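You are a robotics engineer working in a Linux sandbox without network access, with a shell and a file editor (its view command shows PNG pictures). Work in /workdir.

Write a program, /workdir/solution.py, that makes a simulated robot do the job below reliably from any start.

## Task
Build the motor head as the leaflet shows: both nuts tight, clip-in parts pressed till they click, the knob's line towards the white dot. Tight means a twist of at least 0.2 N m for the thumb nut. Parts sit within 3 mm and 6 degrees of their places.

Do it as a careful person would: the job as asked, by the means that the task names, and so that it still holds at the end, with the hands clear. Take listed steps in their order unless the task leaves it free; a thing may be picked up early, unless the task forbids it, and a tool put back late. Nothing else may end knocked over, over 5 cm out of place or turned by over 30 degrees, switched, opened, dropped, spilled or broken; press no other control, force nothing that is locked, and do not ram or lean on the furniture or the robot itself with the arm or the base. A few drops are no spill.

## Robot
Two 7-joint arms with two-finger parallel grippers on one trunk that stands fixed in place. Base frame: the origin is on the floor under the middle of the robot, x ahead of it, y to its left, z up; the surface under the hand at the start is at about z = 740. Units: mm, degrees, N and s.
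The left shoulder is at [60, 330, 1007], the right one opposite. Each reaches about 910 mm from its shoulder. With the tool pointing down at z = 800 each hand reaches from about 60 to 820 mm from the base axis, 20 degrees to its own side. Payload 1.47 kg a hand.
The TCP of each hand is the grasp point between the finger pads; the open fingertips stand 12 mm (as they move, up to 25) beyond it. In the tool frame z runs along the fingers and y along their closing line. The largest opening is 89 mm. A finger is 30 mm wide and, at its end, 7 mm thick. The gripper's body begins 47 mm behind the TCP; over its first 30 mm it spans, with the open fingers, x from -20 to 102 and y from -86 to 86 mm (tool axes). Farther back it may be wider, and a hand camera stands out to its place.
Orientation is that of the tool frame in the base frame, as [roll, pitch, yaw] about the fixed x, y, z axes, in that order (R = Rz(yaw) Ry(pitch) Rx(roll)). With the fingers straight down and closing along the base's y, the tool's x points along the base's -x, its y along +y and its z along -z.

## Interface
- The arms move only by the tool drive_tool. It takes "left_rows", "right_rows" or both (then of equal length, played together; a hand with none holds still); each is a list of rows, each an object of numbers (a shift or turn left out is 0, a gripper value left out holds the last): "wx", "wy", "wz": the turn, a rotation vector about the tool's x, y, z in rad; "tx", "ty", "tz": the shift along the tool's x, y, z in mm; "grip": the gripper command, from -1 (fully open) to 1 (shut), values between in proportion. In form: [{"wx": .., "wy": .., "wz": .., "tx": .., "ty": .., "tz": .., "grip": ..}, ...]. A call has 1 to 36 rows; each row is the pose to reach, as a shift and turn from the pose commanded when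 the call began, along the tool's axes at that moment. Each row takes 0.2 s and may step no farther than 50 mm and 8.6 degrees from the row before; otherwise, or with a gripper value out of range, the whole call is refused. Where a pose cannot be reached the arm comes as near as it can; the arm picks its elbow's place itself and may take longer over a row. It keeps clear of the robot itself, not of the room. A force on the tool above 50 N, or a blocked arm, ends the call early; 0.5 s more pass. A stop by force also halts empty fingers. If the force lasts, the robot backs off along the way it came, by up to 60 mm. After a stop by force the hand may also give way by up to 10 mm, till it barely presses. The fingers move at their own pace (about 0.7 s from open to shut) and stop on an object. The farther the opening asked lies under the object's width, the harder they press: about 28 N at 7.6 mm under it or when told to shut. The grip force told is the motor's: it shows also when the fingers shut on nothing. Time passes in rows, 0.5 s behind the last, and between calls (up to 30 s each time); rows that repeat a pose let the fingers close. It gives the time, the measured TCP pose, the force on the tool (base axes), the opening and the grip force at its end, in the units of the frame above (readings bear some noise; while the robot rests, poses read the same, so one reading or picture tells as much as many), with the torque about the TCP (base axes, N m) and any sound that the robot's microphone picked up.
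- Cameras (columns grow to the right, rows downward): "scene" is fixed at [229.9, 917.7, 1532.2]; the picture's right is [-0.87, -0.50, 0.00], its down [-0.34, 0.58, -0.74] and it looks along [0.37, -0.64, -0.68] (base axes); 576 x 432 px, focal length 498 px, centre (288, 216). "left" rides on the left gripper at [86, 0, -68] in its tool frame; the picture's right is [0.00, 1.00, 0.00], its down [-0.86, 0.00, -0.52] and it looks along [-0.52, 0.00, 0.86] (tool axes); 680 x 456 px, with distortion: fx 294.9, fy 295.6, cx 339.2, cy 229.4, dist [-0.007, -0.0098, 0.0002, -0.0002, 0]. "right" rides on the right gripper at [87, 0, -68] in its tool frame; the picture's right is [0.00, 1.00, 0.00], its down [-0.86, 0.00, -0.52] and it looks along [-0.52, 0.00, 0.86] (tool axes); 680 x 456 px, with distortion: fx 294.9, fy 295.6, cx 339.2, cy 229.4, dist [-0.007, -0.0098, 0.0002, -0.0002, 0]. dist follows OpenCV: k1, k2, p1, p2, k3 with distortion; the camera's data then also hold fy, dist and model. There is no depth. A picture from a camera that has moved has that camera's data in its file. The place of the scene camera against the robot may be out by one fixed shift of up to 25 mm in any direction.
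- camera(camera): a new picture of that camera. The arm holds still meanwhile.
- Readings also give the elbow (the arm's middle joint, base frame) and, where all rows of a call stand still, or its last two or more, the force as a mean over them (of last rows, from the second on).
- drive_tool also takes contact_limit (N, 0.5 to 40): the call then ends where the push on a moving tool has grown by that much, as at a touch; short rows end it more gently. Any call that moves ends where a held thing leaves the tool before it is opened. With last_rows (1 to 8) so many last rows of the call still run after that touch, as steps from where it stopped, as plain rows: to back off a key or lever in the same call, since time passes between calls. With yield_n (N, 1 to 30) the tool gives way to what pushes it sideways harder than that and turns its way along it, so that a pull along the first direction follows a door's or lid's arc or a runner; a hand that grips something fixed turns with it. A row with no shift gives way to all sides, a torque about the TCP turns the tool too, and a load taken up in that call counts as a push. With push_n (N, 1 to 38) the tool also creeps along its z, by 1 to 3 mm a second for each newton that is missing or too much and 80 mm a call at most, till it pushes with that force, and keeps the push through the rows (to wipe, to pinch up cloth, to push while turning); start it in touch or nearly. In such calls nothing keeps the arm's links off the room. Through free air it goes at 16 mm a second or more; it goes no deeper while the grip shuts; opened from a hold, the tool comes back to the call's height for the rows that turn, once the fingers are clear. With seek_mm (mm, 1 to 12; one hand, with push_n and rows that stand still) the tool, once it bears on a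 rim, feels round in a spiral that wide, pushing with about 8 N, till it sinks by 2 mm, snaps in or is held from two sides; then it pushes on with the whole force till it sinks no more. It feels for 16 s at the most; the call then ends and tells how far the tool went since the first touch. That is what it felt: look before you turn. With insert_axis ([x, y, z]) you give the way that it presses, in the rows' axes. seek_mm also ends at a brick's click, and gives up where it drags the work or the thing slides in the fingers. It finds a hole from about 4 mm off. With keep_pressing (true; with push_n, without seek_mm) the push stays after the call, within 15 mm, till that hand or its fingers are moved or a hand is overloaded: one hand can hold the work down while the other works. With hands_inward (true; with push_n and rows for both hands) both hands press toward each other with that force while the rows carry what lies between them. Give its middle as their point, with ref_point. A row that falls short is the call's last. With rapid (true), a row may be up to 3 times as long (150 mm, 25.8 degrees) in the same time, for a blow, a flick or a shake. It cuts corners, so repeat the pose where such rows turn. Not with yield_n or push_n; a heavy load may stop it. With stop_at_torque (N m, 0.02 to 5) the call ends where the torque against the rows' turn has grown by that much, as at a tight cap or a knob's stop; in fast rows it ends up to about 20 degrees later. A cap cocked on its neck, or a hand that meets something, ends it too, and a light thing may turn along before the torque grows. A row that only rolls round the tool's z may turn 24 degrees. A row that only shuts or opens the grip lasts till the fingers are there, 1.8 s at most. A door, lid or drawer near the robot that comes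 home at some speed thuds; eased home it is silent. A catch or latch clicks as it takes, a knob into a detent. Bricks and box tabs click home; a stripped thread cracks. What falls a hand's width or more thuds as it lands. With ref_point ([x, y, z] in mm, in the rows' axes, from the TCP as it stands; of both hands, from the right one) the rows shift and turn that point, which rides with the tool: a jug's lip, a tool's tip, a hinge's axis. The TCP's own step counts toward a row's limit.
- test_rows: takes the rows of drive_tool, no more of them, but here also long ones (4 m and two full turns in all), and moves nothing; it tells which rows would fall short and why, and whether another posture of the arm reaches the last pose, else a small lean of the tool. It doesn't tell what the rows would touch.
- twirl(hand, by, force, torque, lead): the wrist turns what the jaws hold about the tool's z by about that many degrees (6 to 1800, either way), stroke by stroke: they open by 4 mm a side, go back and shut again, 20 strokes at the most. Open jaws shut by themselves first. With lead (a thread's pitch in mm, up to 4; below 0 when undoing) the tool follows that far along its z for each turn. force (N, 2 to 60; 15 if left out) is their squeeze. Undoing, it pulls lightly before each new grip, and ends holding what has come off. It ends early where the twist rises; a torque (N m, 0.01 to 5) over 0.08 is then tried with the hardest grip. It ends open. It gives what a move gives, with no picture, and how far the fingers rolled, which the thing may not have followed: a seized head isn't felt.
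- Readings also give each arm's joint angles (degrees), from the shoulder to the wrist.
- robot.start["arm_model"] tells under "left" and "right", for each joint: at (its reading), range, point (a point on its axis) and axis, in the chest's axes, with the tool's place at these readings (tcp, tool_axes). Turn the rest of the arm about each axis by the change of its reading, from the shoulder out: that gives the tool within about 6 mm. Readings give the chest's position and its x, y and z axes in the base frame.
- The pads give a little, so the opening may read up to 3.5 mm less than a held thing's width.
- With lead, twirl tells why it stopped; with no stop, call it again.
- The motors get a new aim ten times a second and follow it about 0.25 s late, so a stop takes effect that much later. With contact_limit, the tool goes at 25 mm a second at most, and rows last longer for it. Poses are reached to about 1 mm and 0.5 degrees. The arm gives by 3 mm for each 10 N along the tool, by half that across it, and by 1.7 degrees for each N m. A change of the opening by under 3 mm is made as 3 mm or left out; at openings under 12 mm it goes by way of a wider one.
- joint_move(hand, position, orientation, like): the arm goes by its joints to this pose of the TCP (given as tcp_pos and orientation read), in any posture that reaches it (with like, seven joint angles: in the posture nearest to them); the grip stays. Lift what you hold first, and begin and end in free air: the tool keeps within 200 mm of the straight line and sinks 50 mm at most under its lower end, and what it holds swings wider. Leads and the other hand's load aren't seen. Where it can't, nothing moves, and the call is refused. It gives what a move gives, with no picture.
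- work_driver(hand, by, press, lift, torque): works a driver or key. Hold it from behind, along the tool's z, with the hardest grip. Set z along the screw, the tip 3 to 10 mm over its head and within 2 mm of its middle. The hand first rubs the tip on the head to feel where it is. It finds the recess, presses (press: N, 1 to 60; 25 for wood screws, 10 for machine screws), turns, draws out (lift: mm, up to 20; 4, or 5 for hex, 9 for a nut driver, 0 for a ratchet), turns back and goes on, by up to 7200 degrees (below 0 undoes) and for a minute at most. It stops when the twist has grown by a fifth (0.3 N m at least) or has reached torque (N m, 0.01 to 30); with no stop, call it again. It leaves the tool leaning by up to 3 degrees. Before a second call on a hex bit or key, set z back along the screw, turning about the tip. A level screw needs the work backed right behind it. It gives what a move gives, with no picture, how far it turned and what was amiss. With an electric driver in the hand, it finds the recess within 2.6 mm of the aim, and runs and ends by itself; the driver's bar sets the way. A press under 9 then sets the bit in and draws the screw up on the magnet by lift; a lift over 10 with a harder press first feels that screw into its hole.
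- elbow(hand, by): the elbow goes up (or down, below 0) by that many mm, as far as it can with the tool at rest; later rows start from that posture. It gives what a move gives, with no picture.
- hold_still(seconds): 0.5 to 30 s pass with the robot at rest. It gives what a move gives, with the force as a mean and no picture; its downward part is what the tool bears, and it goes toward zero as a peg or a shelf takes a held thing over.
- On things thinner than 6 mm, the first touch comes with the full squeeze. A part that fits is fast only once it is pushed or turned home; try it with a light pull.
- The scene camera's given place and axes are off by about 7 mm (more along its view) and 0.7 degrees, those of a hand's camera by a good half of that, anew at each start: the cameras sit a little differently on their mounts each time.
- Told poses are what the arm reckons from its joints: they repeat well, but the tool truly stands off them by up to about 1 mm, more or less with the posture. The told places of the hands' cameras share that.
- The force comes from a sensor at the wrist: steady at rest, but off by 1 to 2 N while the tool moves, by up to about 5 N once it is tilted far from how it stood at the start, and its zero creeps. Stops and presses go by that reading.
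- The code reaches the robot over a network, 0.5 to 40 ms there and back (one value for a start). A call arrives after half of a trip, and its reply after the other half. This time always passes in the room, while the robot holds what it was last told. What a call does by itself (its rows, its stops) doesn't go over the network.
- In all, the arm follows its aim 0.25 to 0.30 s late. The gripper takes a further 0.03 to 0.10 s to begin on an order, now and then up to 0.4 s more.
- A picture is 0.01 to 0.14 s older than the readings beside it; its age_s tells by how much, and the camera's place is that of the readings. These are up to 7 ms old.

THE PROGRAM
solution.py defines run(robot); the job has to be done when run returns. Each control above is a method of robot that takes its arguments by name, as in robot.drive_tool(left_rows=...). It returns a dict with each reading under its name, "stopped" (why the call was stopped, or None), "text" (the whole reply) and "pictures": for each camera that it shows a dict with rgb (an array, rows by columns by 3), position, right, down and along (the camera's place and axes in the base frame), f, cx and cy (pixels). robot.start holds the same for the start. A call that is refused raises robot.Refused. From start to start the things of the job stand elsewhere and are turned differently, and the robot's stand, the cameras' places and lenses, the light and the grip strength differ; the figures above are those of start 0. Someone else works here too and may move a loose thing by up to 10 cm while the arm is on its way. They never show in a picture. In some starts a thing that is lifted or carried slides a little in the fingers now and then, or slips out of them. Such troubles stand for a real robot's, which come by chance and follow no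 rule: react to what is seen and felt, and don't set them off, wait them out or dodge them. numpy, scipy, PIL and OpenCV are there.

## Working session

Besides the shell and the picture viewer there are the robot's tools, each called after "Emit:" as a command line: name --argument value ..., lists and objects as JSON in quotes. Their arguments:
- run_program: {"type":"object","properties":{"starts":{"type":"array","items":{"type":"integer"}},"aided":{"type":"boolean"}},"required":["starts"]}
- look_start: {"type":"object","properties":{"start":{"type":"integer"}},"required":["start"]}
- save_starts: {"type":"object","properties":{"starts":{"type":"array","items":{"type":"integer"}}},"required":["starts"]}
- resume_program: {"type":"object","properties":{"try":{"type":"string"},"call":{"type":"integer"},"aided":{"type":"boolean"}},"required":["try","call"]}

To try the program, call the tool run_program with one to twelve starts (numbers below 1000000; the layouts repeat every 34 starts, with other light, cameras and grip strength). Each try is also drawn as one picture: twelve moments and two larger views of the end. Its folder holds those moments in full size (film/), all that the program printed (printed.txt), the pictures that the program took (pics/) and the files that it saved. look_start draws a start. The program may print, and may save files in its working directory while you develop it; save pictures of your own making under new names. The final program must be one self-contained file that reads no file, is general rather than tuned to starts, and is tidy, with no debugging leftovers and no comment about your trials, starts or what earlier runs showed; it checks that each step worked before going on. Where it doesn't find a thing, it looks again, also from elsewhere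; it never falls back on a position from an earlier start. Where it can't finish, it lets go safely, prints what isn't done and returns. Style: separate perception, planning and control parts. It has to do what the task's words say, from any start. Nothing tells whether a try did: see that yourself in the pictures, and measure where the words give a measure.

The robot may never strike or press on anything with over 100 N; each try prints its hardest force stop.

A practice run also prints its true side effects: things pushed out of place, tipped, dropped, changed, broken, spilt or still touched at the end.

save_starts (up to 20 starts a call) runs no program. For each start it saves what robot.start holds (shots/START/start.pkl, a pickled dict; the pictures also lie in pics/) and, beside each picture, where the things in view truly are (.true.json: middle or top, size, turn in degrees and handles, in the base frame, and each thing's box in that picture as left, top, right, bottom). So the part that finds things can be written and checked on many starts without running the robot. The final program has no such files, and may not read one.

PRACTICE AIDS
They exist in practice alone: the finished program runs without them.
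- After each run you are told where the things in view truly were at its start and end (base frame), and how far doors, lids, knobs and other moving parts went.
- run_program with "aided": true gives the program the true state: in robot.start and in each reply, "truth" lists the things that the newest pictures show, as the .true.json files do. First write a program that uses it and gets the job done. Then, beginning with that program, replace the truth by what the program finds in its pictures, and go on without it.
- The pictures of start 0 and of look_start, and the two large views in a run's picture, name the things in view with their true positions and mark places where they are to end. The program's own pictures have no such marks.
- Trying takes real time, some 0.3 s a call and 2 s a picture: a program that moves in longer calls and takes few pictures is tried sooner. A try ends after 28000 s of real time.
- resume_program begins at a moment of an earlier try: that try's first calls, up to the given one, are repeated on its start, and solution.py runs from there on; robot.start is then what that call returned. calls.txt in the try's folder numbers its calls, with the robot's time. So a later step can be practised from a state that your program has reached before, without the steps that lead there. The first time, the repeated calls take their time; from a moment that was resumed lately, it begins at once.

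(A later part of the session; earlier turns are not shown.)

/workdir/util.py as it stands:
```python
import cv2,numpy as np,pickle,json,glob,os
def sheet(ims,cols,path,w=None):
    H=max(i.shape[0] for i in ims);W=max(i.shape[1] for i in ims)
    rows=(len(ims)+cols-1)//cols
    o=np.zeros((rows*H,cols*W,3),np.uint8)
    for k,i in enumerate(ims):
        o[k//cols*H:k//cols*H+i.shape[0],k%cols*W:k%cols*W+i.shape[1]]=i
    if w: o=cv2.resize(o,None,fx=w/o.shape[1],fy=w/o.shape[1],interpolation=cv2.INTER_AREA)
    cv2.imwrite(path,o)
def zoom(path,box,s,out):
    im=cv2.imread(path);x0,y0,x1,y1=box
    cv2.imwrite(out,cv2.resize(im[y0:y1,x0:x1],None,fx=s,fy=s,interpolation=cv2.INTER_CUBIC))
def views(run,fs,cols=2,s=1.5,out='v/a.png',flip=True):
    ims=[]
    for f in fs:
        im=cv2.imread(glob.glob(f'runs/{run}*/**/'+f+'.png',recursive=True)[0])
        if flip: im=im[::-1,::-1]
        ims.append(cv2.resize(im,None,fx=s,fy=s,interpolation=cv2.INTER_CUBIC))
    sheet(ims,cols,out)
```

```bash
cd /workdir && cat src/50_control.py src/60_job.py
```

```text
# ======================================================================================
# Control
# ======================================================================================

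class Setback(Exception):
    """A step didn't go as planned, and has to be tried anew after a fresh look."""


class Refusal(Setback):
    """The robot refused a move."""


GIVE = np.array([0.25, 0.25, 0.5])  # mm by which the arm yields to each N, sideways and upwards


class Arm:
    """One arm with its gripper and its camera, and the part that it holds."""

    def __init__(self, robot, hand, readings, world):
        self.robot, self.hand, self.readings, self.world = robot, hand, readings, world
        self.part, self.part_in_hand, self.least_width, self.clicks = None, None, 0.0, 0
        self.aim = self.tool

    def reading(self, name):
        return np.array(self.readings[f"{self.hand}_{name}"], float)

    @property
    def tool(self):
        axes = Rotation.from_euler("xyz", self.reading("orientation"), degrees=True).as_matrix()
        return pose(axes, self.reading("tcp_pos"))

    @property
    def joints(self):
        return self.reading("joint angles")

    @property
    def force(self):
        return self.reading("ft_force")

    @property
    def opening(self):
        return int(np.clip(self.reading("grip_width").round(), 0, 89))

    @property
    def load(self):
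        """Points on the outside of the held part, in the tool frame."""
        return moved(self.part_in_hand, self.part.kind.shape.hull) if self.part else np.zeros((0, 3))

    def call(self, control, **arguments):
        try:
            reply = getattr(self.robot, control)(**arguments)
        except self.robot.Refused as refusal:
            trace("REFUSED", control, refusal)
            raise Refusal(f"{control} was refused: {refusal}") from None
        self.readings.update(reply)
        self.clicks += bool(re.search(r"heard:.*(snap|click)", reply["text"]))
        if self.part:
            self.part.pose = self.tool @ self.part_in_hand
        trace("call", self, control, arguments, reply)
        if self.part and self.reading("grip_width") < self.least_width:
            part, self.part, self.aim = self.part, None, self.tool
            self.world.things.remove(part)
            raise Setback(f"the {part.kind.name} slipped out of the fingers")
        return reply

    def drive(self, rows, **options):
        return self.call("drive_tool", **{f"{self.hand}_rows": rows}, **options)

    def arrive(self, aim):
        """Notes the commanded pose, about which the measured one scatters, unless the tool stands well off it."""
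        tool = self.tool
        self.aim = pose(aim[:3, :3] if angle_between(aim, tool) < 0.45 else tool[:3, :3],
                        aim[:3, 3] if distance(aim, tool) < 1.1 else tool[:3, 3])

    def follow(self, waypoints, step, **options):
        """Sends the commanded pose straight through poses, by that many mm a row; gives why it was stopped, if it was."""
        path = [self.aim]
        for goal in waypoints:
            start = path[-1]
            count = int(np.ceil(max(distance(start, goal) / step, angle_between(start, goal) / 6, 1)))
            path += [between(start, goal, (k + 1) / count) for k in range(count)]
        path.append(path[-1])
        for first in range(0, len(path) - 1, 36):
            leg = path[first:first + 37]
            changes = [inverse(leg[0]) @ goal for goal in leg[1:]]
            rows = [dict(zip(("tx", "ty", "tz", "wx", "wy", "wz"), map(float, [*c[:3, 3], *rotation_vector(c)])))
                    for c in changes]
            stopped, self.aim = self.drive(rows, **options)["stopped"], leg[-1]
            if stopped:
                way = unit(leg[-1][:3, 3] - leg[0][:3, 3])
                self.aim = shift(*way * dot(way, self.tool[:3, 3] - self.aim[:3, 3])) @ self.aim
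                return stopped
        return None

    def move(self, *waypoints, step=35.0):
        """Goes straight through poses in free air."""
        stopped = self.follow(waypoints, step)
        self.arrive(self.aim)
        if stopped:
            raise Setback(f"the {self.hand} arm was stopped: {stopped}")

    def feel(self, goal, limit, step=1.2):
        """Goes towards a pose till it is there or meets a force; tells whether it met one."""
        touched = bool(self.follow([goal], step, contact_limit=limit))
        if not touched:
            self.arrive(goal)
        return touched

    def press(self, most, done):
        """From a touch, bears straight down with a rising force till something is done, and eases off again."""
        rest, touch = self.force, self.aim
        for wanted in [force for force in (7, 14, 21, 28, 34, 40) if force < most] + [most]:
            change = GIVE * (self.force - rest - wanted * Z)
            if self.follow([shift(*change) @ self.aim], 1.2) or done():
                break
        self.move(shift(z=2) @ touch, step=4)

    def settle(self, goal, step=20.0):
        """Goes to a pose, and makes up for what it is still off."""
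        for _ in range(3):
            if distance(self.aim, goal) < 0.2 and angle_between(self.aim, goal) < 0.1:
                return
            self.move(goal, step=step)
        if distance(self.tool, goal) > 2.5 or angle_between(self.tool, goal) > 1.5:
            raise Setback(f"the {self.hand} arm fell short")

    def grip(self, opening):
        command = float(np.clip(1 - 2 * opening / OPEN, -1, 1))
        self.drive([{"grip": command}, {"grip": command}])

    def relief(self):
        return Relief(self.world.others(self.part))

    def rise(self):
        """Goes straight up to the height of travel."""
        rungs, _ = ladder(self.hand, self.tool, self.opening, self.load, self.relief(), self.joints)
        if distance(rungs[0], rungs[-1]) > 5:
            self.move(*rungs[1:], step=25)

    def travel(self, tool, joints=None):
        """Goes from one pose at the height of travel to another."""
        relief = self.relief()
        joints = posture_for(self.hand, tool, relief) if joints is None else joints
        if joints is None:
            raise Setback(f"the {self.hand} arm can't reach there")
        stages = route(self.hand, self.joints, joints, self.opening, self.load, relief)
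        for stage, goal in zip(stages, [*forward(self.hand, np.array(stages))[0][:-1], tool]):
            self.swing(goal, stage)

    def swing(self, tool, joints, splits=3):
        """One move by the joints. It is made in halves where the wrist is about straight, or where it is refused."""
        change, bends = np.abs(joints - self.joints), (joints[5], self.joints[5])
        if change.max() < 8 or not splits:
            self.move(tool)
            return
        if splits == 1 or change[4:].max() < 36 or min(bends) > 20 or max(bends) < -20:
            angles = Rotation.from_matrix(tool[:3, :3]).as_euler("xyz", degrees=True)
            try:
                stopped = self.call("joint_move", hand=self.hand, position=tool[:3, 3].tolist(),
                                    orientation=angles.tolist(), like=joints.tolist())["stopped"]
            except Refusal:
                pass
            else:
                self.arrive(tool)
                if stopped:
                    raise Setback(f"the {self.hand} arm was stopped: {stopped}")
                return
        middle = (self.joints + joints) / 2
        self.swing(forward(self.hand, middle)[0], middle, splits - 1)
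        self.swing(tool, joints, splits - 1)

    def hover(self, tool):
        """Goes high above a pose; gives the way down to it."""
        rungs, joints = ladder(self.hand, tool, self.opening, self.load, self.relief())
        self.travel(rungs[-1], joints)
        return rungs[-2::-1]

    def look(self):
        picture = self.call("camera", camera=self.hand)["pictures"][self.hand]
        return View(picture, self.world.cameras[self.hand], Thing(hand_kind(self.opening), self.tool))

    def take(self, part, grip):
        """Shuts the fingers on a part."""
        asked = max(grip.width - part.kind.squeeze, 0)
        self.grip(asked)
        width = self.reading("grip_width")
        if not grip.width - 9 < width < grip.width + 2.5:
            raise Setback(f"the fingers didn't close on the {part.kind.name}")
        self.part, self.part_in_hand, self.least_width = part, inverse(self.tool) @ part.pose, width - 7

    def let_go(self, opening):
        self.part = None
        self.grip(opening)


# ======================================================================================
# The job
# ======================================================================================

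# Where each camera stands for the first look round, where on the table it looks, and the bearing of the picture's top.
SURVEY = {
    "left": (((430, 120, 1060), (600, 180), -140), ((620, 0, 1120), (620, 60), -100), ((610, 180, 1130), (620, 180), 0),
             ((760, 430, 1110), (720, 430), 0), ((600, 680, 1110), (620, 620), 40), ((640, 400, 1120), (620, 330), 90),
             ((440, 500, 1100), (540, 500), 120)),
    "right": (((430, -200, 1060), (600, -150), 130), ((640, -20, 1120), (620, -60), 90), ((600, -100, 1130), (600, -60), 0),
              ((760, -230, 1110), (760, -230), 0), ((620, -400, 1110), (640, -330), -70),
              ((440, -330, 1100), (540, -300), -110)),
}

ATTEMPTS = 7       # at each step
MOVES = 5          # of a part in one attempt
FEELS = 22         # for its place
SEATED = 1.8       # how far above its seat a part may be felt
NUT_TORQUE = 0.35  # N m


class Job:
    """Works through the leaflet."""

    def __init__(self, robot):
        self.world, readings = World(), dict(robot.start)
        self.arms = {hand: Arm(robot, hand, readings, self.world) for hand in HANDS}
        self.arm, self.origin = self.arms["left"], None

    def use(self, hand):
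        """Gives an arm the table to itself, and parks the other; with no hand, both."""
        for other in self.arms.values():
            if other.hand != hand and distance(other.tool, parking_pose(other.hand)) > 20:
                other.rise()
                other.travel(parking_pose(other.hand))
        self.arm = self.arms.get(hand, self.arm)
        return self.arm

    # ---- Looking ----

    def look_round(self):
        views = []
        for hand, stations in SURVEY.items():
            arm = self.use(hand)
            arm.grip(OPEN)
            for eye, target, bearing in stations:
                arm.travel(looking_pose(eye, (*target, TABLE_TOP), bearing))
                views.append(arm.look())
        return views

    def look_about(self, place, first_side=0):
        """Pictures of a place on the table from three sides."""
        point = np.array([*place[:2], TABLE_TOP])
        arm, views = self.use("left" if point[1] > 0 else "right"), []
        arm.grip(OPEN)
        for side in first_side + np.arange(0, 360, 120):
            tool = viewpoint(arm.hand, point, side, arm.relief(), arm.joints)
            if tool is not None:
                arm.travel(tool)
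                views.append(arm.look())
        return views

    def watch(self, thing):
        """Takes a picture, and brings a thing's pose up to date by it."""
        view = self.arm.look()
        for other in self.world.gone(view):
            self.world.things.remove(other)
            raise Setback(f"the {other.kind.name} isn't where it was")
        if thing is not None and not self.world.track(thing, [view]):
            raise Setback(f"the {thing.kind.name} isn't where it was")
        return view

    def check_hold(self, view):
        """Notes how the part lies in the fingers, if a picture shows it to have shifted."""
        arm = self.arm
        found, kind = self.world.seen_in_hand(arm.part, view), arm.part.kind
        change = np.linalg.norm(moved(found.thing.pose, kind.shape.hull) - moved(arm.part.pose, kind.shape.hull), axis=1)
        if found.support > 0.55 and (change.mean() > 2.5 or kind in (COVER, MOTOR, GASKET)):
            trace("slid", kind.name, change.mean())
            arm.part.pose, arm.part_in_hand = found.thing.pose, inverse(arm.tool) @ found.thing.pose

    # ---- Handling ----

    def pick(self, part, transfer):
        arm, planned = self.use(transfer.hand), part.pose
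        grasp = inverse(planned) @ transfer.take
        arm.grip(OPEN)
        way = arm.hover(transfer.take)
        self.watch(part)
        tool = part.pose @ grasp
        height = max(40, hand_lift(Relief(self.world.things), tool[:3, :3], tool[:3, 3], (OPEN,), ROOMY) + 10)
        if distance(tool, transfer.take) < 8 and angle_between(tool, transfer.take) < 8:
            arm.move(*[rung for rung in way if rung[2, 3] > tool[2, 3] + height + 20], shift(z=height) @ tool)
            self.watch(part)
            tool = part.pose @ grasp
        if distance(tool, transfer.take) >= 8 or angle_between(tool, transfer.take) >= 8:
            raise Setback(f"the {part.kind.name} has moved")
        arm.grip(transfer.grasps.openings[1])
        arm.settle(shift(z=height) @ tool)
        if arm.feel(shift(z=3) @ tool, 5, step=5) or arm.feel(tool, 5) and distance(arm.tool, tool) > 2:
            raise Setback(f"the hand met something on its way to the {part.kind.name}")
        arm.take(part, transfer.grasps.grip)
        self.origin = (part.pose, transfer.grasps)
        arm.move(shift(z=20) @ arm.aim, step=7)
        arm.rise()
        self.check_hold(arm.look())

    def release(self, grasps):
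        arm = self.arm
        arm.let_go(grasps.openings[1])
        arm.move(shift(z=25) @ arm.aim, step=6)

    def put_down(self, place, grasps):
        arm = self.arm
        way = arm.hover(place @ inverse(arm.part_in_hand))
        self.check_hold(arm.look())
        tool = place @ inverse(arm.part_in_hand)
        arm.move(*[rung for rung in way if rung[2, 3] > tool[2, 3] + 40], shift(z=20) @ tool, step=25)
        arm.feel(shift(z=5) @ tool, 3, step=4) or arm.feel(shift(z=-6) @ tool, 3)
        self.release(grasps)
        arm.rise()

    def insert(self, base, seat, grasps):
        """Brings the held part over its seat, feels for the way in and lowers it; gives how high it still stands."""
        arm, kind = self.arm, self.arm.part.kind
        followed = None if kind is COVER else base
        way = arm.hover(base.pose @ seat @ inverse(arm.part_in_hand))
        self.check_hold(self.watch(followed))
        tool = base.pose @ seat @ inverse(arm.part_in_hand)
        near = shift(z=kind.entry + 25) @ tool
        arm.move(*[rung for rung in way if rung[2, 3] > near[2, 3] + 20], near, step=20)
        self.check_hold(self.watch(followed))
        tool = base.pose @ seat @ inverse(arm.part_in_hand)
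        gap = max(hand_lift(arm.relief(), tool[:3, :3], tool[:3, 3], grasps.openings, TIGHT) + 1.2, 0)
        if gap > kind.entry - 3:
            raise Setback(f"the {kind.name} lies badly in the fingers")
        bottom, misses = gap or -3, []
        arm.settle(shift(z=kind.entry + 9) @ tool)
        for _ in range(FEELS):
            aim = shift(*next_offset(misses)) @ tool
            if misses:
                arm.move(shift(z=3) @ arm.aim, shift(z=misses[-1][1] + 3) @ aim, step=3)
            arm.feel(shift(z=bottom) @ aim, 4)
            offset = arm.tool[:3, 3] - tool[:3, 3]
            trace("peck", kind.name, aim, tool, offset, gap)
            if offset[2] < max(kind.entry - 3.5, gap + 0.5):
                break
            misses.append(((offset + aim[:3, 3] - tool[:3, 3]) * (0.5, 0.5, 0), offset[2]))
        else:
            raise Setback(f"the {kind.name} didn't go into its place")
        if offset[2] > gap + 1:
            arm.feel(shift(z=bottom - 3) @ aim, 12)
        trace("lowered", kind.name, arm.tool[2, 3] - tool[2, 3])
        return arm.tool[2, 3] - tool[2, 3]

    def tighten(self):
        arm = self.arm
        arm.part = None
        for _ in range(5):
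            reply = arm.call("twirl", hand=arm.hand, by=1440, force=20, torque=NUT_TORQUE, lead=1.0)
            arm.aim = arm.tool
            if "torque asked" in reply["text"]:
                return
        raise Setback("the thumb nut didn't come tight")

    def press_home(self, part, seat, clicks):
        """Feels with the fingertips how high a part stands, and presses it till it is down and a clip has clicked."""
        arm, kind = self.arm, part.kind
        point = moved(seat, (*kind.push_point, kind.shape.high[2]))
        arm.rise()
        tool = pressing_pose(arm.hand, point, kind.push_opening, Relief(self.world.others(part)), arm.joints)
        if tool is None:
            raise Setback(f"the {kind.name} can't be reached to press it")
        arm.grip(kind.push_opening)
        way, near = arm.hover(tool), shift(z=kind.entry + 6) @ tool
        arm.move(*[rung for rung in way if rung[2, 3] > near[2, 3] + 20], near, step=25)
        arm.settle(near)

        def height():
            return arm.tool[2, 3] - tool[2, 3]

        def done():
            return arm.clicks > clicks if kind.clips else height() < 0.5
        for last in (False, False, True):
            touched = arm.feel(shift(z=-6) @ tool, 3)
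            trace("felt", kind.name, height(), arm.clicks - clicks)
            if not touched or height() > kind.entry - 1.5:
                break
            if height() < SEATED and (done() or not kind.clips):
                return
            if not last:
                arm.press(kind.push, done)
        trace("NOT-SEATED", kind.name, height())
        if kind in (RELAY,) and height() < SEATED:
            return
        part.pose = shift(z=max(height(), 0)) @ part.pose
        raise Setback(f"the {kind.name} isn't seated")

    # ---- The steps ----

    def fit(self, kind, base_kind, seat):
        """One attempt at a step."""
        world = self.world
        for _ in range(MOVES):
            parts = [part for part in world.loose() if part.kind is kind]
            if not parts or not world.of(base_kind):
                raise Setback(f"the {(base_kind if parts else kind).name} wasn't found")
            base = world.of(base_kind)[0]
            part, transfer = choose_transfer(world, parts, base.pose @ seat)
            trace("transfer", part, transfer)
            if transfer is None:
                raise Setback(f"no way was found to move the {kind.name}")
            place = transfer.put @ inverse(transfer.take) @ part.pose
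            if transfer.goal.entry:
                break
            self.pick(part, transfer)
            self.put_down(place, transfer.grasps)
        else:
            raise Setback(f"the {kind.name} didn't come to lie as planned")
        turned_seat = inverse(base.pose) @ place
        self.pick(part, transfer)
        clicks = self.arm.clicks
        height = self.insert(base, turned_seat, transfer.grasps)
        if kind is NUT:
            self.tighten()
        self.release(transfer.grasps)
        part.pose = base.pose @ turned_seat
        if kind.push:
            self.press_home(part, base.pose @ seat, clicks)
            self.arm.move(shift(z=20) @ self.arm.aim, step=7)
        world.seats[part] = turned_seat
        self.arm.rise()
        trace("after", part, self, base.pose @ seat)

    def recover(self, attempt):
        """Empties the hands, and finds out anew where things are."""
        place = self.arm.tool[:3, 3]
        self.arm.move(shift(z=15) @ self.arm.tool, step=5)
        self.arm.rise()
        if self.arm.part:
            place = self.origin[0][:3, 3]
            self.put_down(*self.origin)
        views = self.look_about(place, 50 * attempt)
        self.world.review(views)
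        if self.world.missing():
            self.world.review(views + self.look_round())

    def accomplish(self, step):
        for attempt in range(ATTEMPTS):
            try:
                if attempt:
                    self.recover(attempt)
                self.fit(*step)
                return True
            except Setback as setback:
                print(f"{step[0].name}: {setback}")
                trace("SETBACK", setback, self)
        return False

    def build(self, first=0):
        if not first:
            self.world.survey(self.look_round())
        for number, step in list(enumerate(STEPS))[first:]:
            trace("step", number, self)
            if not self.accomplish(step):
                print("Not done: " + ", ".join(kind.name for kind, _, _ in STEPS[number:]))
                break
        self.use(None)


def run(robot):
    Job(robot).build()
```

```bash
cd /workdir && cat devtail.py dev.py build.py t_plan.py t_why.py; ls runs worlds; du -sh runs shots worlds
```

```text
# ---------------- dev tail ----------------
import pickle, time, os, traceback
cv2.setNumThreads(1)
np.set_printoptions(precision=2, suppress=True, linewidth=200)
_log = open('log.txt', 'a'); _n = {'calls': 0, 'img': 0, 't': 0}
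KINDS = {k.name: k for k in list(globals().values()) if isinstance(k, Kind)}
def _w(*a): print(*a, file=_log, flush=True)
def _delta(a, b, frame=np.eye(4)):
    R = frame[:3, :3].T
    return 'd%s r%s' % (R @ (b.centre - a.centre), np.degrees(R @ rotation_vector(b.pose @ inverse(a.pose))))
def _img(v, things, tag):
    _n['img'] += 1; s = 1.5
    im = cv2.resize(v.image.astype(np.uint8)[..., ::-1], None, fx=s, fy=s, interpolation=cv2.INTER_CUBIC)
    for t in things:
        f = find_edges(v, t, 1)
        if f is not None:
            for p in (v.project(f[0])[0] + .5) * s - .5: cv2.circle(im, (int(p[0] * 8), int(p[1] * 8)), 5, (255, 255, 0), -1, cv2.LINE_AA, 3)
    name = 'i%03d_%s' % (_n['img'], tag.replace(' ', '_').replace("'", ''))
    cv2.imwrite(name + '.jpg', im, [1, 88]); return name
def _state(W):
    return dict(cams={h: (c.offset, c.pivot, c.table_tone) for h, c in W.cameras.items()}, table=W.table and (W.table.low, W.table.high),
                things=[(t.kind.name, t.pose, W.seats.get(t)) for t in W.things])
def _restore(W, d):
    for h, c in d['cams'].items(): W.cameras[h].offset, W.cameras[h].pivot, W.cameras[h].table_tone = c
    W.table = Table(*d['table']); W.things = []
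    for n, p, s in d['things']:
        W.things.append(Thing(KINDS[n], p))
        if s is not None: W.seats[W.things[-1]] = s
NAMES = {'head deck': DECK, 'motor gasket': GASKET, 'built motor': MOTOR, 'motor mount': MOUNT, 'exhaust filter': FILTER, 'head cover': COVER, 'air filter pad': PAD, 'silencer block': SILENCER, 'cord post': POST, 'speed board': BOARD, 'round capacitor': CAPACITOR, 'square relay': RELAY, 'thumb nut': NUT, 'red rocker': ROCKER, 'pilot lens': LAMP, 'speed knob': KNOB, 'air grille': CAP, 'clip-in handle': HANDLE}
def _truth(job, part):
    """logs (aided runs only) where the part and anything that differs from the model truly is"""
    if 'truth' not in job.arm.robot.start: return
    r = job.arm.robot.camera(camera='scene'); _n['calls'] += 1; W = job.world
    tr = r['truth']; tr = tr['things'] if isinstance(tr, dict) else tr
    deck = [x for x in tr if x['name'] == 'head deck']
    for x in tr:
        k = NAMES.get(x['name']); c = np.array(x.get('centre') or x.get('top'), float); ts = W.of(k) if k else []
        if not k: continue
        t = min(ts, key=lambda t: np.linalg.norm(t.centre - c), default=None)
        if t is None or t is part or np.linalg.norm(t.centre - c) > 5:
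            rel = turn(Z, -deck[0]['yaw'])[:3, :3] @ (c - deck[0]['centre']) + (0, 0, 78 - k.shape.centre[2]) if deck else c
            _w(' TRUE' if t is part else ' DIFF', k.name, c, 'in deck', rel.round(1), 'yaw %.0f tilt %.0f' % ((x['yaw'] - (deck[0]['yaw'] if deck else 0) + 180) % 360 - 180, x['tilt']), 'model off', t and (t.centre - c).round(1))
def trace(tag, *a):
    if tag == 'call':
        arm, control, args, r = a; _n['calls'] += 1; _n['t'] = r.get('time', _n['t'])
        if control == 'camera':
            p = dict(r['pictures'][arm.hand]); p['rgb'] = cv2.imencode('.png', p['rgb'])[1]
            pickle.dump(dict(pic=p, hand=arm.hand, tool=arm.tool, opening=arm.opening, world=_state(arm.world), held=arm.part and arm.world.things.index(arm.part)), open('c%04d.pkl' % _n['calls'], 'wb'))
            _w('  #%d camera' % _n['calls']); return
        rows = args.get(arm.hand + '_rows'); x = ''
        if rows: x = '%dr %s' % (len(rows), ' '.join('%s=%.2f' % kv for kv in rows[-1].items() if abs(kv[1]) > .004 or kv[0] == 'grip')) + ' ' + ' '.join('%s=%s' % kv for kv in args.items() if 'rows' not in kv[0])
        if control == 'joint_move': x = 'dq%.0f' % np.abs(arm.joints - args['like']).max()
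        extra = [l for l in r['text'].split('\n') if not re.match(r'(left|right)[_ ]|time|chest|truth', l) and 'as much as was asked' not in l and l.strip()]
        _w('  #%d %.0fs %s %s %s p%s F%s w%.1f %s %s' % (_n['calls'], _n['t'], arm.hand[0], control[:5], x, arm.tool[:3, 3], arm.reading('ft_force'), arm.reading('grip_width'), 'STOP' if r['stopped'] else '', ' | '.join(extra)[:300]))
    elif tag == 'track':
        t, f, views = a; _w(' track', t.kind.name, 'q%.1f s%.2f' % (f.quality, f.support), _delta(t, f.thing), _img(views[-1], [f.thing], t.kind.name))
    elif tag == 'hand':
        t, k, o, v = a; _w(' hand', t.kind.name, *['q%.1f s%.2f %s;' % (f.quality, f.support, _delta(t, f.thing, v.hand.pose)) for f in (k, o)], _img(v, [k.thing], 'hand'))
    elif tag == 'after':
        t, job, seat = a; _truth(job, t)
    elif tag == 'SETBACK':
        _w('SETBACK', str(a[0])[:200], 'call', _n['calls']); _truth(a[1], None)
    elif tag == 'peck':
        n, aim, tool, off, gap = a; R = turn(Z, 90 - heading(tool[:3, 1]))[:3, :3]
        _w(' peck', n, 'aim', (R @ (aim - tool)[:3, 3])[:2], 'at', R @ off, 'gap %.1f' % gap)
    elif tag == 'find':
        f = a[1]
        if f is None or f.quality < 3.2 or f.support < .55: _w(' find', a[0], f and 'q%.1f s%.2f %s' % (f.quality, f.support, f.thing.centre))
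    elif tag == 'transfer':
        t, tr = a; _w('TRANSFER', t.kind.name, t.centre, 'lean %.0f' % lean(t.pose), tr and '%s cost%.0f tilt %.0f>%.0f w%.0f gap%.1f %s' % (tr.hand, tr.cost, 180 - lean(tr.take), 180 - lean(tr.put), tr.grasps.grip.width, tr.gap, 'seat' if tr.goal.entry else 'table %s' % tr.goal.pose[:3, 3]))
    elif tag == 'step':
        _w('STEP', a[0], STEPS[a[0]][0].name, 'call', _n['calls'], 'sim %.0f cpu %.0f' % (_n['t'], time.process_time()))
        pickle.dump(dict(_state(a[1].world), calls=_n['calls']), open('step%02d.pkl' % a[0], 'wb'))
    else: _w(' ' + tag, *[round(float(x), 2) if isinstance(x, (float, np.floating)) else x for x in a])
RESUME = None
def run(robot):
    job = Job(robot)
    try:
        if RESUME:
            d = pickle.load(open('/workdir/%s/step%02d.pkl' % RESUME, 'rb')); _restore(job.world, d); _n['calls'] = d['calls']
            job.arms['left'].call('hold_still', seconds=0.5)
            job.build(RESUME[1])
        else: job.build()
    finally: _w('END sim %.0f cpu %.0f' % (_n['t'], time.process_time()))
"""dev: loads src modules + helpers"""
import os;os.environ['OMP_NUM_THREADS']='1';os.environ['OPENBLAS_NUM_THREADS']='1'
import glob,pickle,time,sys
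LOG=[]
def trace(*a): LOG.append(a)
for _f in sorted(glob.glob('/workdir/src/*.py')): exec(compile(open(_f).read(),_f,'exec'))
from util import sheet
cv2.setNumThreads(1)
np.set_printoptions(precision=2,suppress=True,linewidth=170)
NAMES={'head deck':DECK,'motor gasket':GASKET,'built motor':MOTOR,'motor mount':MOUNT,'exhaust filter':FILTER,'head cover':COVER,'air filter pad':PAD,'silencer block':SILENCER,'cord post':POST,'speed board':BOARD,'round capacitor':CAPACITOR,'square relay':RELAY,'thumb nut':NUT,'red rocker':ROCKER,'pilot lens':LAMP,'speed knob':KNOB}
def survey(start,W=None):
    mounts=(W or World()).cameras;V=[]
    for f in sorted(glob.glob(f'/workdir/runs/01[234]_start{start}/s??.pkl')):
        p=pickle.load(open(f,'rb'));V.append(View(p,mounts[p['hand']],Thing(hand_kind(round(p['width'])),pose(p['tool'][1],p['tool'][0]))))
    return V,mounts,p['truth']
def overlay(v,things,s=1.5,hand=False):
    im=cv2.resize(v.image.astype(np.uint8)[...,::-1],None,fx=s,fy=s,interpolation=cv2.INTER_CUBIC)
    for t in list(things)+([v.hand] if hand else []):
        f=find_edges(v,t,1)
        if f is None: continue
        for p in (v.project(f[0])[0]+.5)*s-.5: cv2.circle(im,(int(p[0]*8),int(p[1]*8)),5,(255,255,0),-1,cv2.LINE_AA,3)
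    return im
def crop(v,t,size=300,things=None):
    uv=v.project(moved(t.pose,t.kind.shape.hull))[0];lo,hi=uv.min(0),uv.max(0);c=(lo+hi)/2;h=min((hi-lo).max()*.62+4,340)
    M=np.array([[2*h/size,0,c[0]-h],[0,2*h/size,c[1]-h]],'f');im=cv2.warpAffine(v.image.astype(np.uint8),M,(size,size),flags=cv2.INTER_CUBIC|cv2.WARP_INVERSE_MAP)[...,::-1].copy()
    for tt in things or [t]:
        f=find_edges(v,tt,1)
        if f is not None:
            for p in (v.project(f[0])[0]-c+h)*size/2/h: cv2.circle(im,(int(p[0]*8),int(p[1]*8)),6,(255,255,0),-1,cv2.LINE_AA,3)
    return im
KINDS={k.name:k for k in list(globals().values()) if isinstance(k,Kind)}
def load(st,views=True):
    W=World();c,t,th=pickle.load(open(f'/workdir/worlds/{st}.pkl','rb'))
    for h in c: W.cameras[h].offset,W.cameras[h].pivot=c[h]
    W.table=Table(*t);W.things=[Thing(KINDS[n],p) for n,p in th]
    if not views: return W
    V,_,truth=survey(st,W);return W,V,truth
def best_views(V,p,n=3,thing=None):
    c=[v for v in V if v.project(np.array(p,float))[1] and v.owner[v.cell(v.project(np.array(p,float))[0])]!=id(v.hand)]
    return sorted(c,key=lambda v:np.linalg.norm(v.eye-p))[:n]
def restore(d):
    W=World()
    for h,c in d['cams'].items(): W.cameras[h].offset,W.cameras[h].pivot,W.cameras[h].table_tone=c
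    if d['table']: W.table=Table(*d['table'])
    for n,p,s in d['things']:
        W.things.append(Thing(KINDS[n],p))
        if s is not None: W.seats[W.things[-1]]=s
    return W
def rundir(r): return sorted(glob.glob('/workdir/runs/'+r+'*'))[0]
def shot(r,n,W=None):
    d=pickle.load(open(rundir(r)+'/c%04d.pkl'%n,'rb'));W=W or restore(d['world']);p=dict(d['pic']);p['rgb']=cv2.imdecode(p['rgb'],1)
    return W,View(p,W.cameras[d['hand']],Thing(hand_kind(d['opening']),d['tool'])),d
def step(r,n): return restore(pickle.load(open(rundir(r)+'/step%02d.pkl'%n,'rb')))
def first_views(r,W):
    return [shot(r,int(f[-8:-4]),W)[1] for f in sorted(glob.glob(rundir(r)+'/c0*.pkl'))[:13]]
import glob,sys,re,ast
src=''.join(open(f).read() for f in sorted(glob.glob('/workdir/src/*.py')))
if sys.argv[1:]==['final']:
    src=re.sub(r'(?m)^ *trace\(.*\)\n','',src);assert 'trace' not in src
else:
    src="import os;os.environ['OMP_NUM_THREADS']='1';os.environ['OPENBLAS_NUM_THREADS']='1'\n"+src+open('/workdir/devtail.py').read()
    if sys.argv[1:]:
        run=glob.glob('runs/'+sys.argv[1]+'*')[0];n=int(sys.argv[2]);src=src.replace('RESUME = None','RESUME = %r'%((run,n),))
        import pickle;print(run,'call',pickle.load(open(f'{run}/step{n:02d}.pkl','rb'))['calls'])
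ast.parse(src);open('/workdir/solution.py','w').write(src)
from dev import *
def simulate(st,only=None):
    W=load(st,False);done=[];out=[]
    for kind,base,seat in STEPS:
        b=W.of(base)[0];goal=b.pose@seat
        part=min([t for t in W.of(kind) if t not in done],key=lambda t:np.linalg.norm(t.centre-goal[:3,3]))
        s='';t=time.time()
        for k in range(4 if not only or kind.name in only else 0):
            tr=plan_transfer(W,part,goal)
            if tr is None: s+=' FAIL';break
            s+=' %s%d(%d>%d w%d g%.0f)'%(tr.hand[0],tr.cost,180-lean(tr.take)+.5,180-lean(tr.put)+.5,tr.grasps.grip.width,tr.gap)
            part.pose=tr.put@inverse(tr.take)@part.pose
            if tr.goal.entry: break
        if s: out.append('%s%s %.0fs'%(kind.name.split()[-1],s,time.time()-t))
        part.pose=goal;done.append(part)
    print(st,'; '.join(out),flush=True)
only=[a for a in sys.argv[1:] if not a.isdigit()]
for st in sys.argv[1:]:
    if st.isdigit(): simulate(int(st),only)
from dev import *
def cases():
    for a in sys.argv[1:]:
        st,name=a.split(':');W=load(int(st),False);done=[]
        for kind,base,seat in STEPS:
            b=W.of(base)[0];goal=b.pose@seat
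            parts=[t for t in W.of(kind) if t not in done]
            part=min(parts,key=lambda t:np.linalg.norm(t.centre-goal[:3,3]))
            if name in kind.name: yield st,W,part,goal
            part.pose=goal;done.append(part)
ims=[]
for st,W,part,goal in cases():
    rel=Relief(W.others(part));s=Site(part.kind,part.pose,rel);g=Site(part.kind,goal,rel,part.kind.entry)
    if np.isfinite(s.costs).any() and np.isfinite(g.costs).any() and plan_transfer(W,part,goal): continue
    free=sum(s._stance(f,fr,rel) is not None for f in grasps_of(part.kind) for fr in part.pose@np.array(part.kind.symmetries(24)))
    gfree=sum(g._stance(f,fr,rel) is not None for f in grasps_of(part.kind) for fr in goal@np.array(part.kind.symmetries(24)))
    pts=moved(part.pose,part.kind.shape.points[::5])
    near=sorted((clearance(pts,[t],60).min(),t.kind.name.split()[-1]) for t in W.others(part))[:3]
    print(st,part.kind.name,part.centre.round(),'lean%.0f'%lean(part.pose),'start',free,np.isfinite(s.costs).sum(1),'goal',gfree,np.isfinite(g.costs).sum(1),' '.join('%s %.0f'%(n,d) for d,n in near if d<60))
    c=(part.centre[:2]-Relief.CORNER).astype(int);h=Relief(W.things).heights
    im=cv2.applyColorMap(np.clip(np.sqrt(h[c[0]-120:c[0]+120,c[1]-120:c[1]+120]-740)*19,0,255).astype(np.uint8),cv2.COLORMAP_TURBO)[::-1,::-1].copy()
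    cv2.putText(im,'%s %s'%(st,part.kind.name),(3,14),0,.5,(255,255,255));ims.append(cv2.copyMakeBorder(im,1,1,1,1,0,value=(255,255,255)))
if ims: sheet(ims,7,'v/a.png')
runs:
003_start0
004_start0
005_start0
006_start2
007_start16
008_start16
009_start0
010_start0
011_start0
012_start34
012_start35
012_start36
012_start37
012_start38
012_start39
012_start40
012_start41
012_start42
012_start43
012_start44
012_start45
013_start46
013_start47
013_start48
013_start49
013_start50
013_start51
013_start52
013_start53
013_start54
013_start55
013_start56
014_start57
014_start58
014_start59
014_start60
014_start61
014_start62
014_start63
014_start64
014_start65
014_start66
014_start67
015_start36
015_start37
015_start38
016_start36
017_start36
018_start36
019_start36
020_start36
021_start36
021_start38

worlds:
34.pkl
35.pkl
36.pkl
37.pkl
38.pkl
39.pkl
40.pkl
41.pkl
42.pkl
43.pkl
44.pkl
45.pkl
46.pkl
47.pkl
48.pkl
49.pkl
50.pkl
51.pkl
52.pkl
53.pkl
54.pkl
55.pkl
56.pkl
57.pkl
58.pkl
59.pkl
60.pkl
61.pkl
62.pkl
63.pkl
64.pkl
65.pkl
66.pkl
67.pkl
806M	runs
128M	shots
276K	worlds
```

```bash
cd /workdir && ./py build.py && ./py -c "import ast;ast.parse(open('solution.py').read());print('ok')"; nproc; free -g; df -h /workdir | tail -1
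```

```text
ok
2
               total        used        free      shared  buff/cache   available
Mem:               3           0           3           0           0           3
Swap:              0           0           0
/dev/vda        252G  2.4G   79G   3% /
```

Emit:
run_program --starts '[36,38,39,42]' --aided true

```text
start 36: the program ran to its end; ended at 302 s after 184 calls; force stops 0; side effects: mh post1 on the floor; picture: runs/022_start36/film.png
truly, at the start (base frame, mm): head deck middle [656.0, 230.0, 818.0], turned -90.0 degrees; motor gasket middle [827.0, -218.0, 745.0], turned 112.0 degrees; built motor middle [718.0, -28.0, 796.0], turned -84.0 degrees; motor mount middle [473.0, 93.0, 747.0], turned -50.0 degrees; exhaust filter middle [598.0, -124.0, 770.0], turned 180.0 degrees; head cover middle [712.0, 591.0, 814.0], turned -83.0 degrees; air filter pad middle [532.0, 467.0, 747.0], turned -159.0 degrees; silencer block middle [592.0, 11.0, 773.0], turned 68.0 degrees; silencer block middle [690.0, -272.0, 773.0], turned -148.0 degrees; cord post middle [521.0, 550.0, 749.0], turned 82.0 degrees; cord post middle [440.0, 501.0, 749.0], turned 47.0 degrees; speed board middle [598.0, -187.0, 748.0], turned 175.0 degrees; round capacitor middle [440.0, 215.0, 751.0], turned 24.0 degrees; square relay middle [678.0, -204.0, 751.0], turned -123.0 degrees; thumb nut middle [433.0, 283.0, 749.0], turned -90.0 degrees; thumb nut middle [455.0, -221.0, 749.0], turned -79.0 degrees
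truly, at the end (base frame, mm): head deck middle [656.0, 230.0, 818.0], turned -90.0 degrees; motor gasket middle [827.0, -218.0, 745.0], turned 112.0 degrees; built motor middle [718.0, -28.0, 796.0], turned -84.0 degrees; motor mount middle [473.0, 93.0, 747.0], turned -50.0 degrees; exhaust filter middle [598.0, -124.0, 770.0], turned 180.0 degrees; head cover middle [712.0, 591.0, 814.0], turned -83.0 degrees; air filter pad middle [532.0, 467.0, 747.0], turned -159.0 degrees; silencer block middle [592.0, 11.0, 773.0], turned 68.0 degrees; silencer block middle [690.0, -272.0, 773.0], turned -148.0 degrees; cord post middle [656.0, 374.0, 765.0], turned -120.0 degrees; cord post middle [-95.0, 460.0, 10.0], turned -142.0 degrees; speed board middle [598.0, -187.0, 748.0], turned 175.0 degrees; round capacitor middle [440.0, 215.0, 751.0], turned 24.0 degrees; square relay middle [678.0, -204.0, 751.0], turned -123.0 degrees; thumb nut middle [433.0, 283.0, 749.0], turned -90.0 degrees; thumb nut middle [455.0, -221.0, 749.0], turned -79.0 degrees
cord post: the deck isn't where it was
cord post: the cord post isn't where it was
cord post: the fingers didn't close on the cord post
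cord post: the left arm was stopped: stopped in row 4 (left hand): the held thing left the tool; the commanded pose is now the measured one
cord post: the cord post has moved
cord post: the fingers didn't close on the cord post
cord post: the left arm was stopped: stopped in row 3 (left hand): the held thing left the tool; the commanded pose is now the measured one
Not done: cord post, speed board, capacitor, relay, silencer, silencer, exhaust filter, gasket, motor, motor mount, cover, thumb nut, thumb nut, pilot lens, rocker, knob, air filter pad, vent cap, handle

start 38: the program ran to its end; ended at 513 s after 312 calls; force stops 0; side effects: none; picture: runs/022_start38/film.png
truly, at the start (base frame, mm): head deck middle [592.0, 282.0, 818.0], turned -86.0 degrees; motor gasket middle [799.0, -130.0, 745.0], turned 112.0 degrees; built motor middle [700.0, 25.0, 796.0], turned -82.0 degrees; motor mount middle [549.0, -230.0, 747.0], turned -133.0 degrees; exhaust filter middle [521.0, -119.0, 770.0], turned -170.0 degrees; head cover middle [633.0, 714.0, 814.0], turned -176.0 degrees; air filter pad middle [501.0, 496.0, 747.0], turned 2.0 degrees; silencer block middle [489.0, -49.0, 773.0], turned -26.0 degrees; silencer block middle [627.0, -240.0, 773.0], turned -111.0 degrees; cord post middle [648.0, 542.0, 749.0], turned -21.0 degrees; cord post middle [581.0, 520.0, 749.0], turned -30.0 degrees; speed board middle [580.0, -18.0, 748.0], turned -80.0 degrees; round capacitor middle [503.0, 73.0, 751.0], turned 124.0 degrees; square relay middle [419.0, -158.0, 751.0], turned -150.0 degrees; thumb nut middle [418.0, 115.0, 749.0], turned -167.0 degrees; thumb nut middle [624.0, -129.0, 749.0], turned 46.0 degrees
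truly, at the end (base frame, mm): head deck middle [592.0, 282.0, 818.0], turned -86.0 degrees; built motor middle [700.0, 25.0, 796.0], turned -82.0 degrees; motor mount middle [549.0, -230.0, 747.0], turned -133.0 degrees; exhaust filter middle [521.0, -119.0, 770.0], turned -170.0 degrees; head cover middle [633.0, 714.0, 814.0], turned -176.0 degrees; air filter pad middle [501.0, 496.0, 747.0], turned 2.0 degrees; silencer block middle [489.0, -49.0, 773.0], turned -26.0 degrees; silencer block middle [627.0, -240.0, 773.0], turned -111.0 degrees; cord post middle [648.0, 542.0, 749.0], turned -21.0 degrees; cord post middle [581.0, 520.0, 749.0], turned -30.0 degrees; speed board middle [580.0, -18.0, 748.0], turned -80.0 degrees; round capacitor middle [503.0, 73.0, 751.0], turned 124.0 degrees; square relay middle [419.0, -158.0, 751.0], turned -150.0 degrees; thumb nut middle [418.0, 115.0, 749.0], turned -167.0 degrees; thumb nut middle [624.0, -129.0, 749.0], turned 46.0 degrees; red rocker middle [391.0, 239.0, 753.0], turned 87.0 degrees
cord post: the motor isn't where it was
cord post: the motor isn't where it was
cord post: the motor isn't where it was
cord post: the motor isn't where it was
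cord post: the motor isn't where it was
cord post: the motor isn't where it was
cord post: the motor isn't where it was
Not done: cord post, cord post, speed board, capacitor, relay, silencer, silencer, exhaust filter, gasket, motor, motor mount, cover, thumb nut, thumb nut, pilot lens, rocker, knob, air filter pad, vent cap, handle

start 39: the program ran to its end; ended at 913 s after 543 calls; force stops 0; side effects: none; picture: runs/022_start39/film.png
truly, at the start (base frame, mm): head deck middle [606.0, 180.0, 818.0], turned -90.0 degrees; motor gasket middle [665.0, -221.0, 745.0], turned -72.0 degrees; built motor middle [684.0, -70.0, 796.0], turned -82.0 degrees; motor mount middle [627.0, -334.0, 747.0], turned 92.0 degrees; exhaust filter middle [529.0, -104.0, 770.0], turned 178.0 degrees; head cover middle [705.0, 601.0, 814.0], turned -158.0 degrees; air filter pad middle [624.0, 389.0, 747.0], turned -125.0 degrees; silencer block middle [579.0, -210.0, 773.0], turned -2.0 degrees; silencer block middle [479.0, -182.0, 773.0], turned -89.0 degrees; cord post middle [561.0, 376.0, 749.0], turned -71.0 degrees; cord post middle [425.0, 421.0, 749.0], turned 126.0 degrees; speed board middle [785.0, -244.0, 748.0], turned 73.0 degrees; round capacitor middle [480.0, -33.0, 751.0], turned 33.0 degrees; square relay middle [494.0, -245.0, 751.0], turned -20.0 degrees; thumb nut middle [395.0, 244.0, 749.0], turned 145.0 degrees; thumb nut middle [538.0, -48.0, 749.0], turned 102.0 degrees
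truly, at the end (base frame, mm): head deck middle [606.0, 180.0, 818.0], turned -90.0 degrees; motor gasket middle [665.0, -221.0, 745.0], turned -72.0 degrees; built motor middle [684.0, -70.0, 796.0], turned -82.0 degrees; motor mount middle [627.0, -334.0, 747.0], turned 92.0 degrees; exhaust filter middle [529.0, -104.0, 770.0], turned 178.0 degrees; head cover middle [705.0, 601.0, 814.0], turned -158.0 degrees; air filter pad middle [624.0, 389.0, 747.0], turned -125.0 degrees; silencer block middle [579.0, -210.0, 773.0], turned -2.0 degrees; silencer block middle [479.0, -182.0, 773.0], turned -89.0 degrees; cord post middle [606.0, 324.0, 765.0], turned 75.0 degrees; cord post middle [606.0, 36.0, 765.0], turned -120.0 degrees; speed board middle [520.0, 180.0, 776.0], turned -90.0 degrees; round capacitor middle [544.0, 242.0, 771.0], turned 104.0 degrees; square relay middle [480.0, -274.0, 751.0], turned 158.0 degrees; thumb nut middle [395.0, 244.0, 749.0], turned 145.0 degrees; thumb nut middle [538.0, -48.0, 749.0], turned 102.0 degrees
speed board: the motor isn't where it was
relay: the motor isn't where it was
relay: the motor isn't where it was
relay: the motor isn't where it was
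relay: the motor isn't where it was
relay: the motor isn't where it was
relay: the motor isn't where it was
relay: the motor isn't where it was
Not done: relay, silencer, silencer, exhaust filter, gasket, motor, motor mount, cover, thumb nut, thumb nut, pilot lens, rocker, knob, air filter pad, vent cap, handle

start 42: the program ran to its end; ended at 884 s after 533 calls; force stops 0; side effects: mh board is still touched; picture: runs/022_start42/film.png
truly, at the start (base frame, mm): head deck middle [604.0, 176.0, 818.0], turned -90.0 degrees; motor gasket middle [809.0, -272.0, 745.0], turned 158.0 degrees; built motor middle [700.0, -75.0, 796.0], turned -82.0 degrees; motor mount middle [542.0, -50.0, 747.0], turned -153.0 degrees; exhaust filter middle [579.0, -315.0, 770.0], turned -88.0 degrees; head cover middle [648.0, 573.0, 814.0], turned -165.0 degrees; air filter pad middle [428.0, 537.0, 747.0], turned -132.0 degrees; silencer block middle [544.0, -227.0, 773.0], turned 114.0 degrees; silencer block middle [496.0, -300.0, 773.0], turned 72.0 degrees; cord post middle [415.0, 393.0, 749.0], turned 93.0 degrees; cord post middle [460.0, 407.0, 749.0], turned 98.0 degrees; speed board middle [433.0, -195.0, 748.0], turned -174.0 degrees; round capacitor middle [614.0, -197.0, 751.0], turned 7.0 degrees; square relay middle [489.0, -131.0, 751.0], turned 74.0 degrees; thumb nut middle [598.0, 374.0, 749.0], turned 154.0 degrees; thumb nut middle [549.0, -163.0, 749.0], turned -97.0 degrees
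truly, at the end (base frame, mm): head deck middle [604.0, 176.0, 818.0], turned -90.0 degrees; motor gasket middle [809.0, -272.0, 745.0], turned 158.0 degrees; built motor middle [700.0, -75.0, 796.0], turned -82.0 degrees; motor mount middle [542.0, -50.0, 747.0], turned -153.0 degrees; exhaust filter middle [579.0, -315.0, 770.0], turned -88.0 degrees; head cover middle [743.0, 554.0, 814.0], turned -165.0 degrees; air filter pad middle [428.0, 537.0, 747.0], turned -132.0 degrees; silencer block middle [544.0, -227.0, 773.0], turned 114.0 degrees; silencer block middle [496.0, -300.0, 773.0], turned 72.0 degrees; cord post middle [603.0, 32.0, 765.0], turned 117.0 degrees; cord post middle [606.0, 320.0, 765.0], turned 15.0 degrees; speed board middle [268.0, 618.0, 1074.0], turned -34.0 degrees; round capacitor middle [614.0, -197.0, 751.0], turned 7.0 degrees; square relay middle [489.0, -131.0, 751.0], turned 74.0 degrees; thumb nut middle [598.0, 374.0, 749.0], turned 154.0 degrees; thumb nut middle [549.0, -163.0, 749.0], turned -97.0 degrees
speed board: the motor isn't where it was
speed board: the motor isn't where it was
speed board: the motor isn't where it was
speed board: the motor isn't where it was
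speed board: the motor isn't where it was
speed board: the motor isn't where it was
speed board: the motor isn't where it was
Not done: speed board, capacitor, relay, silencer, silencer, exhaust filter, gasket, motor, motor mount, cover, thumb nut, thumb nut, pilot lens, rocker, knob, air filter pad, vent cap, handle
```

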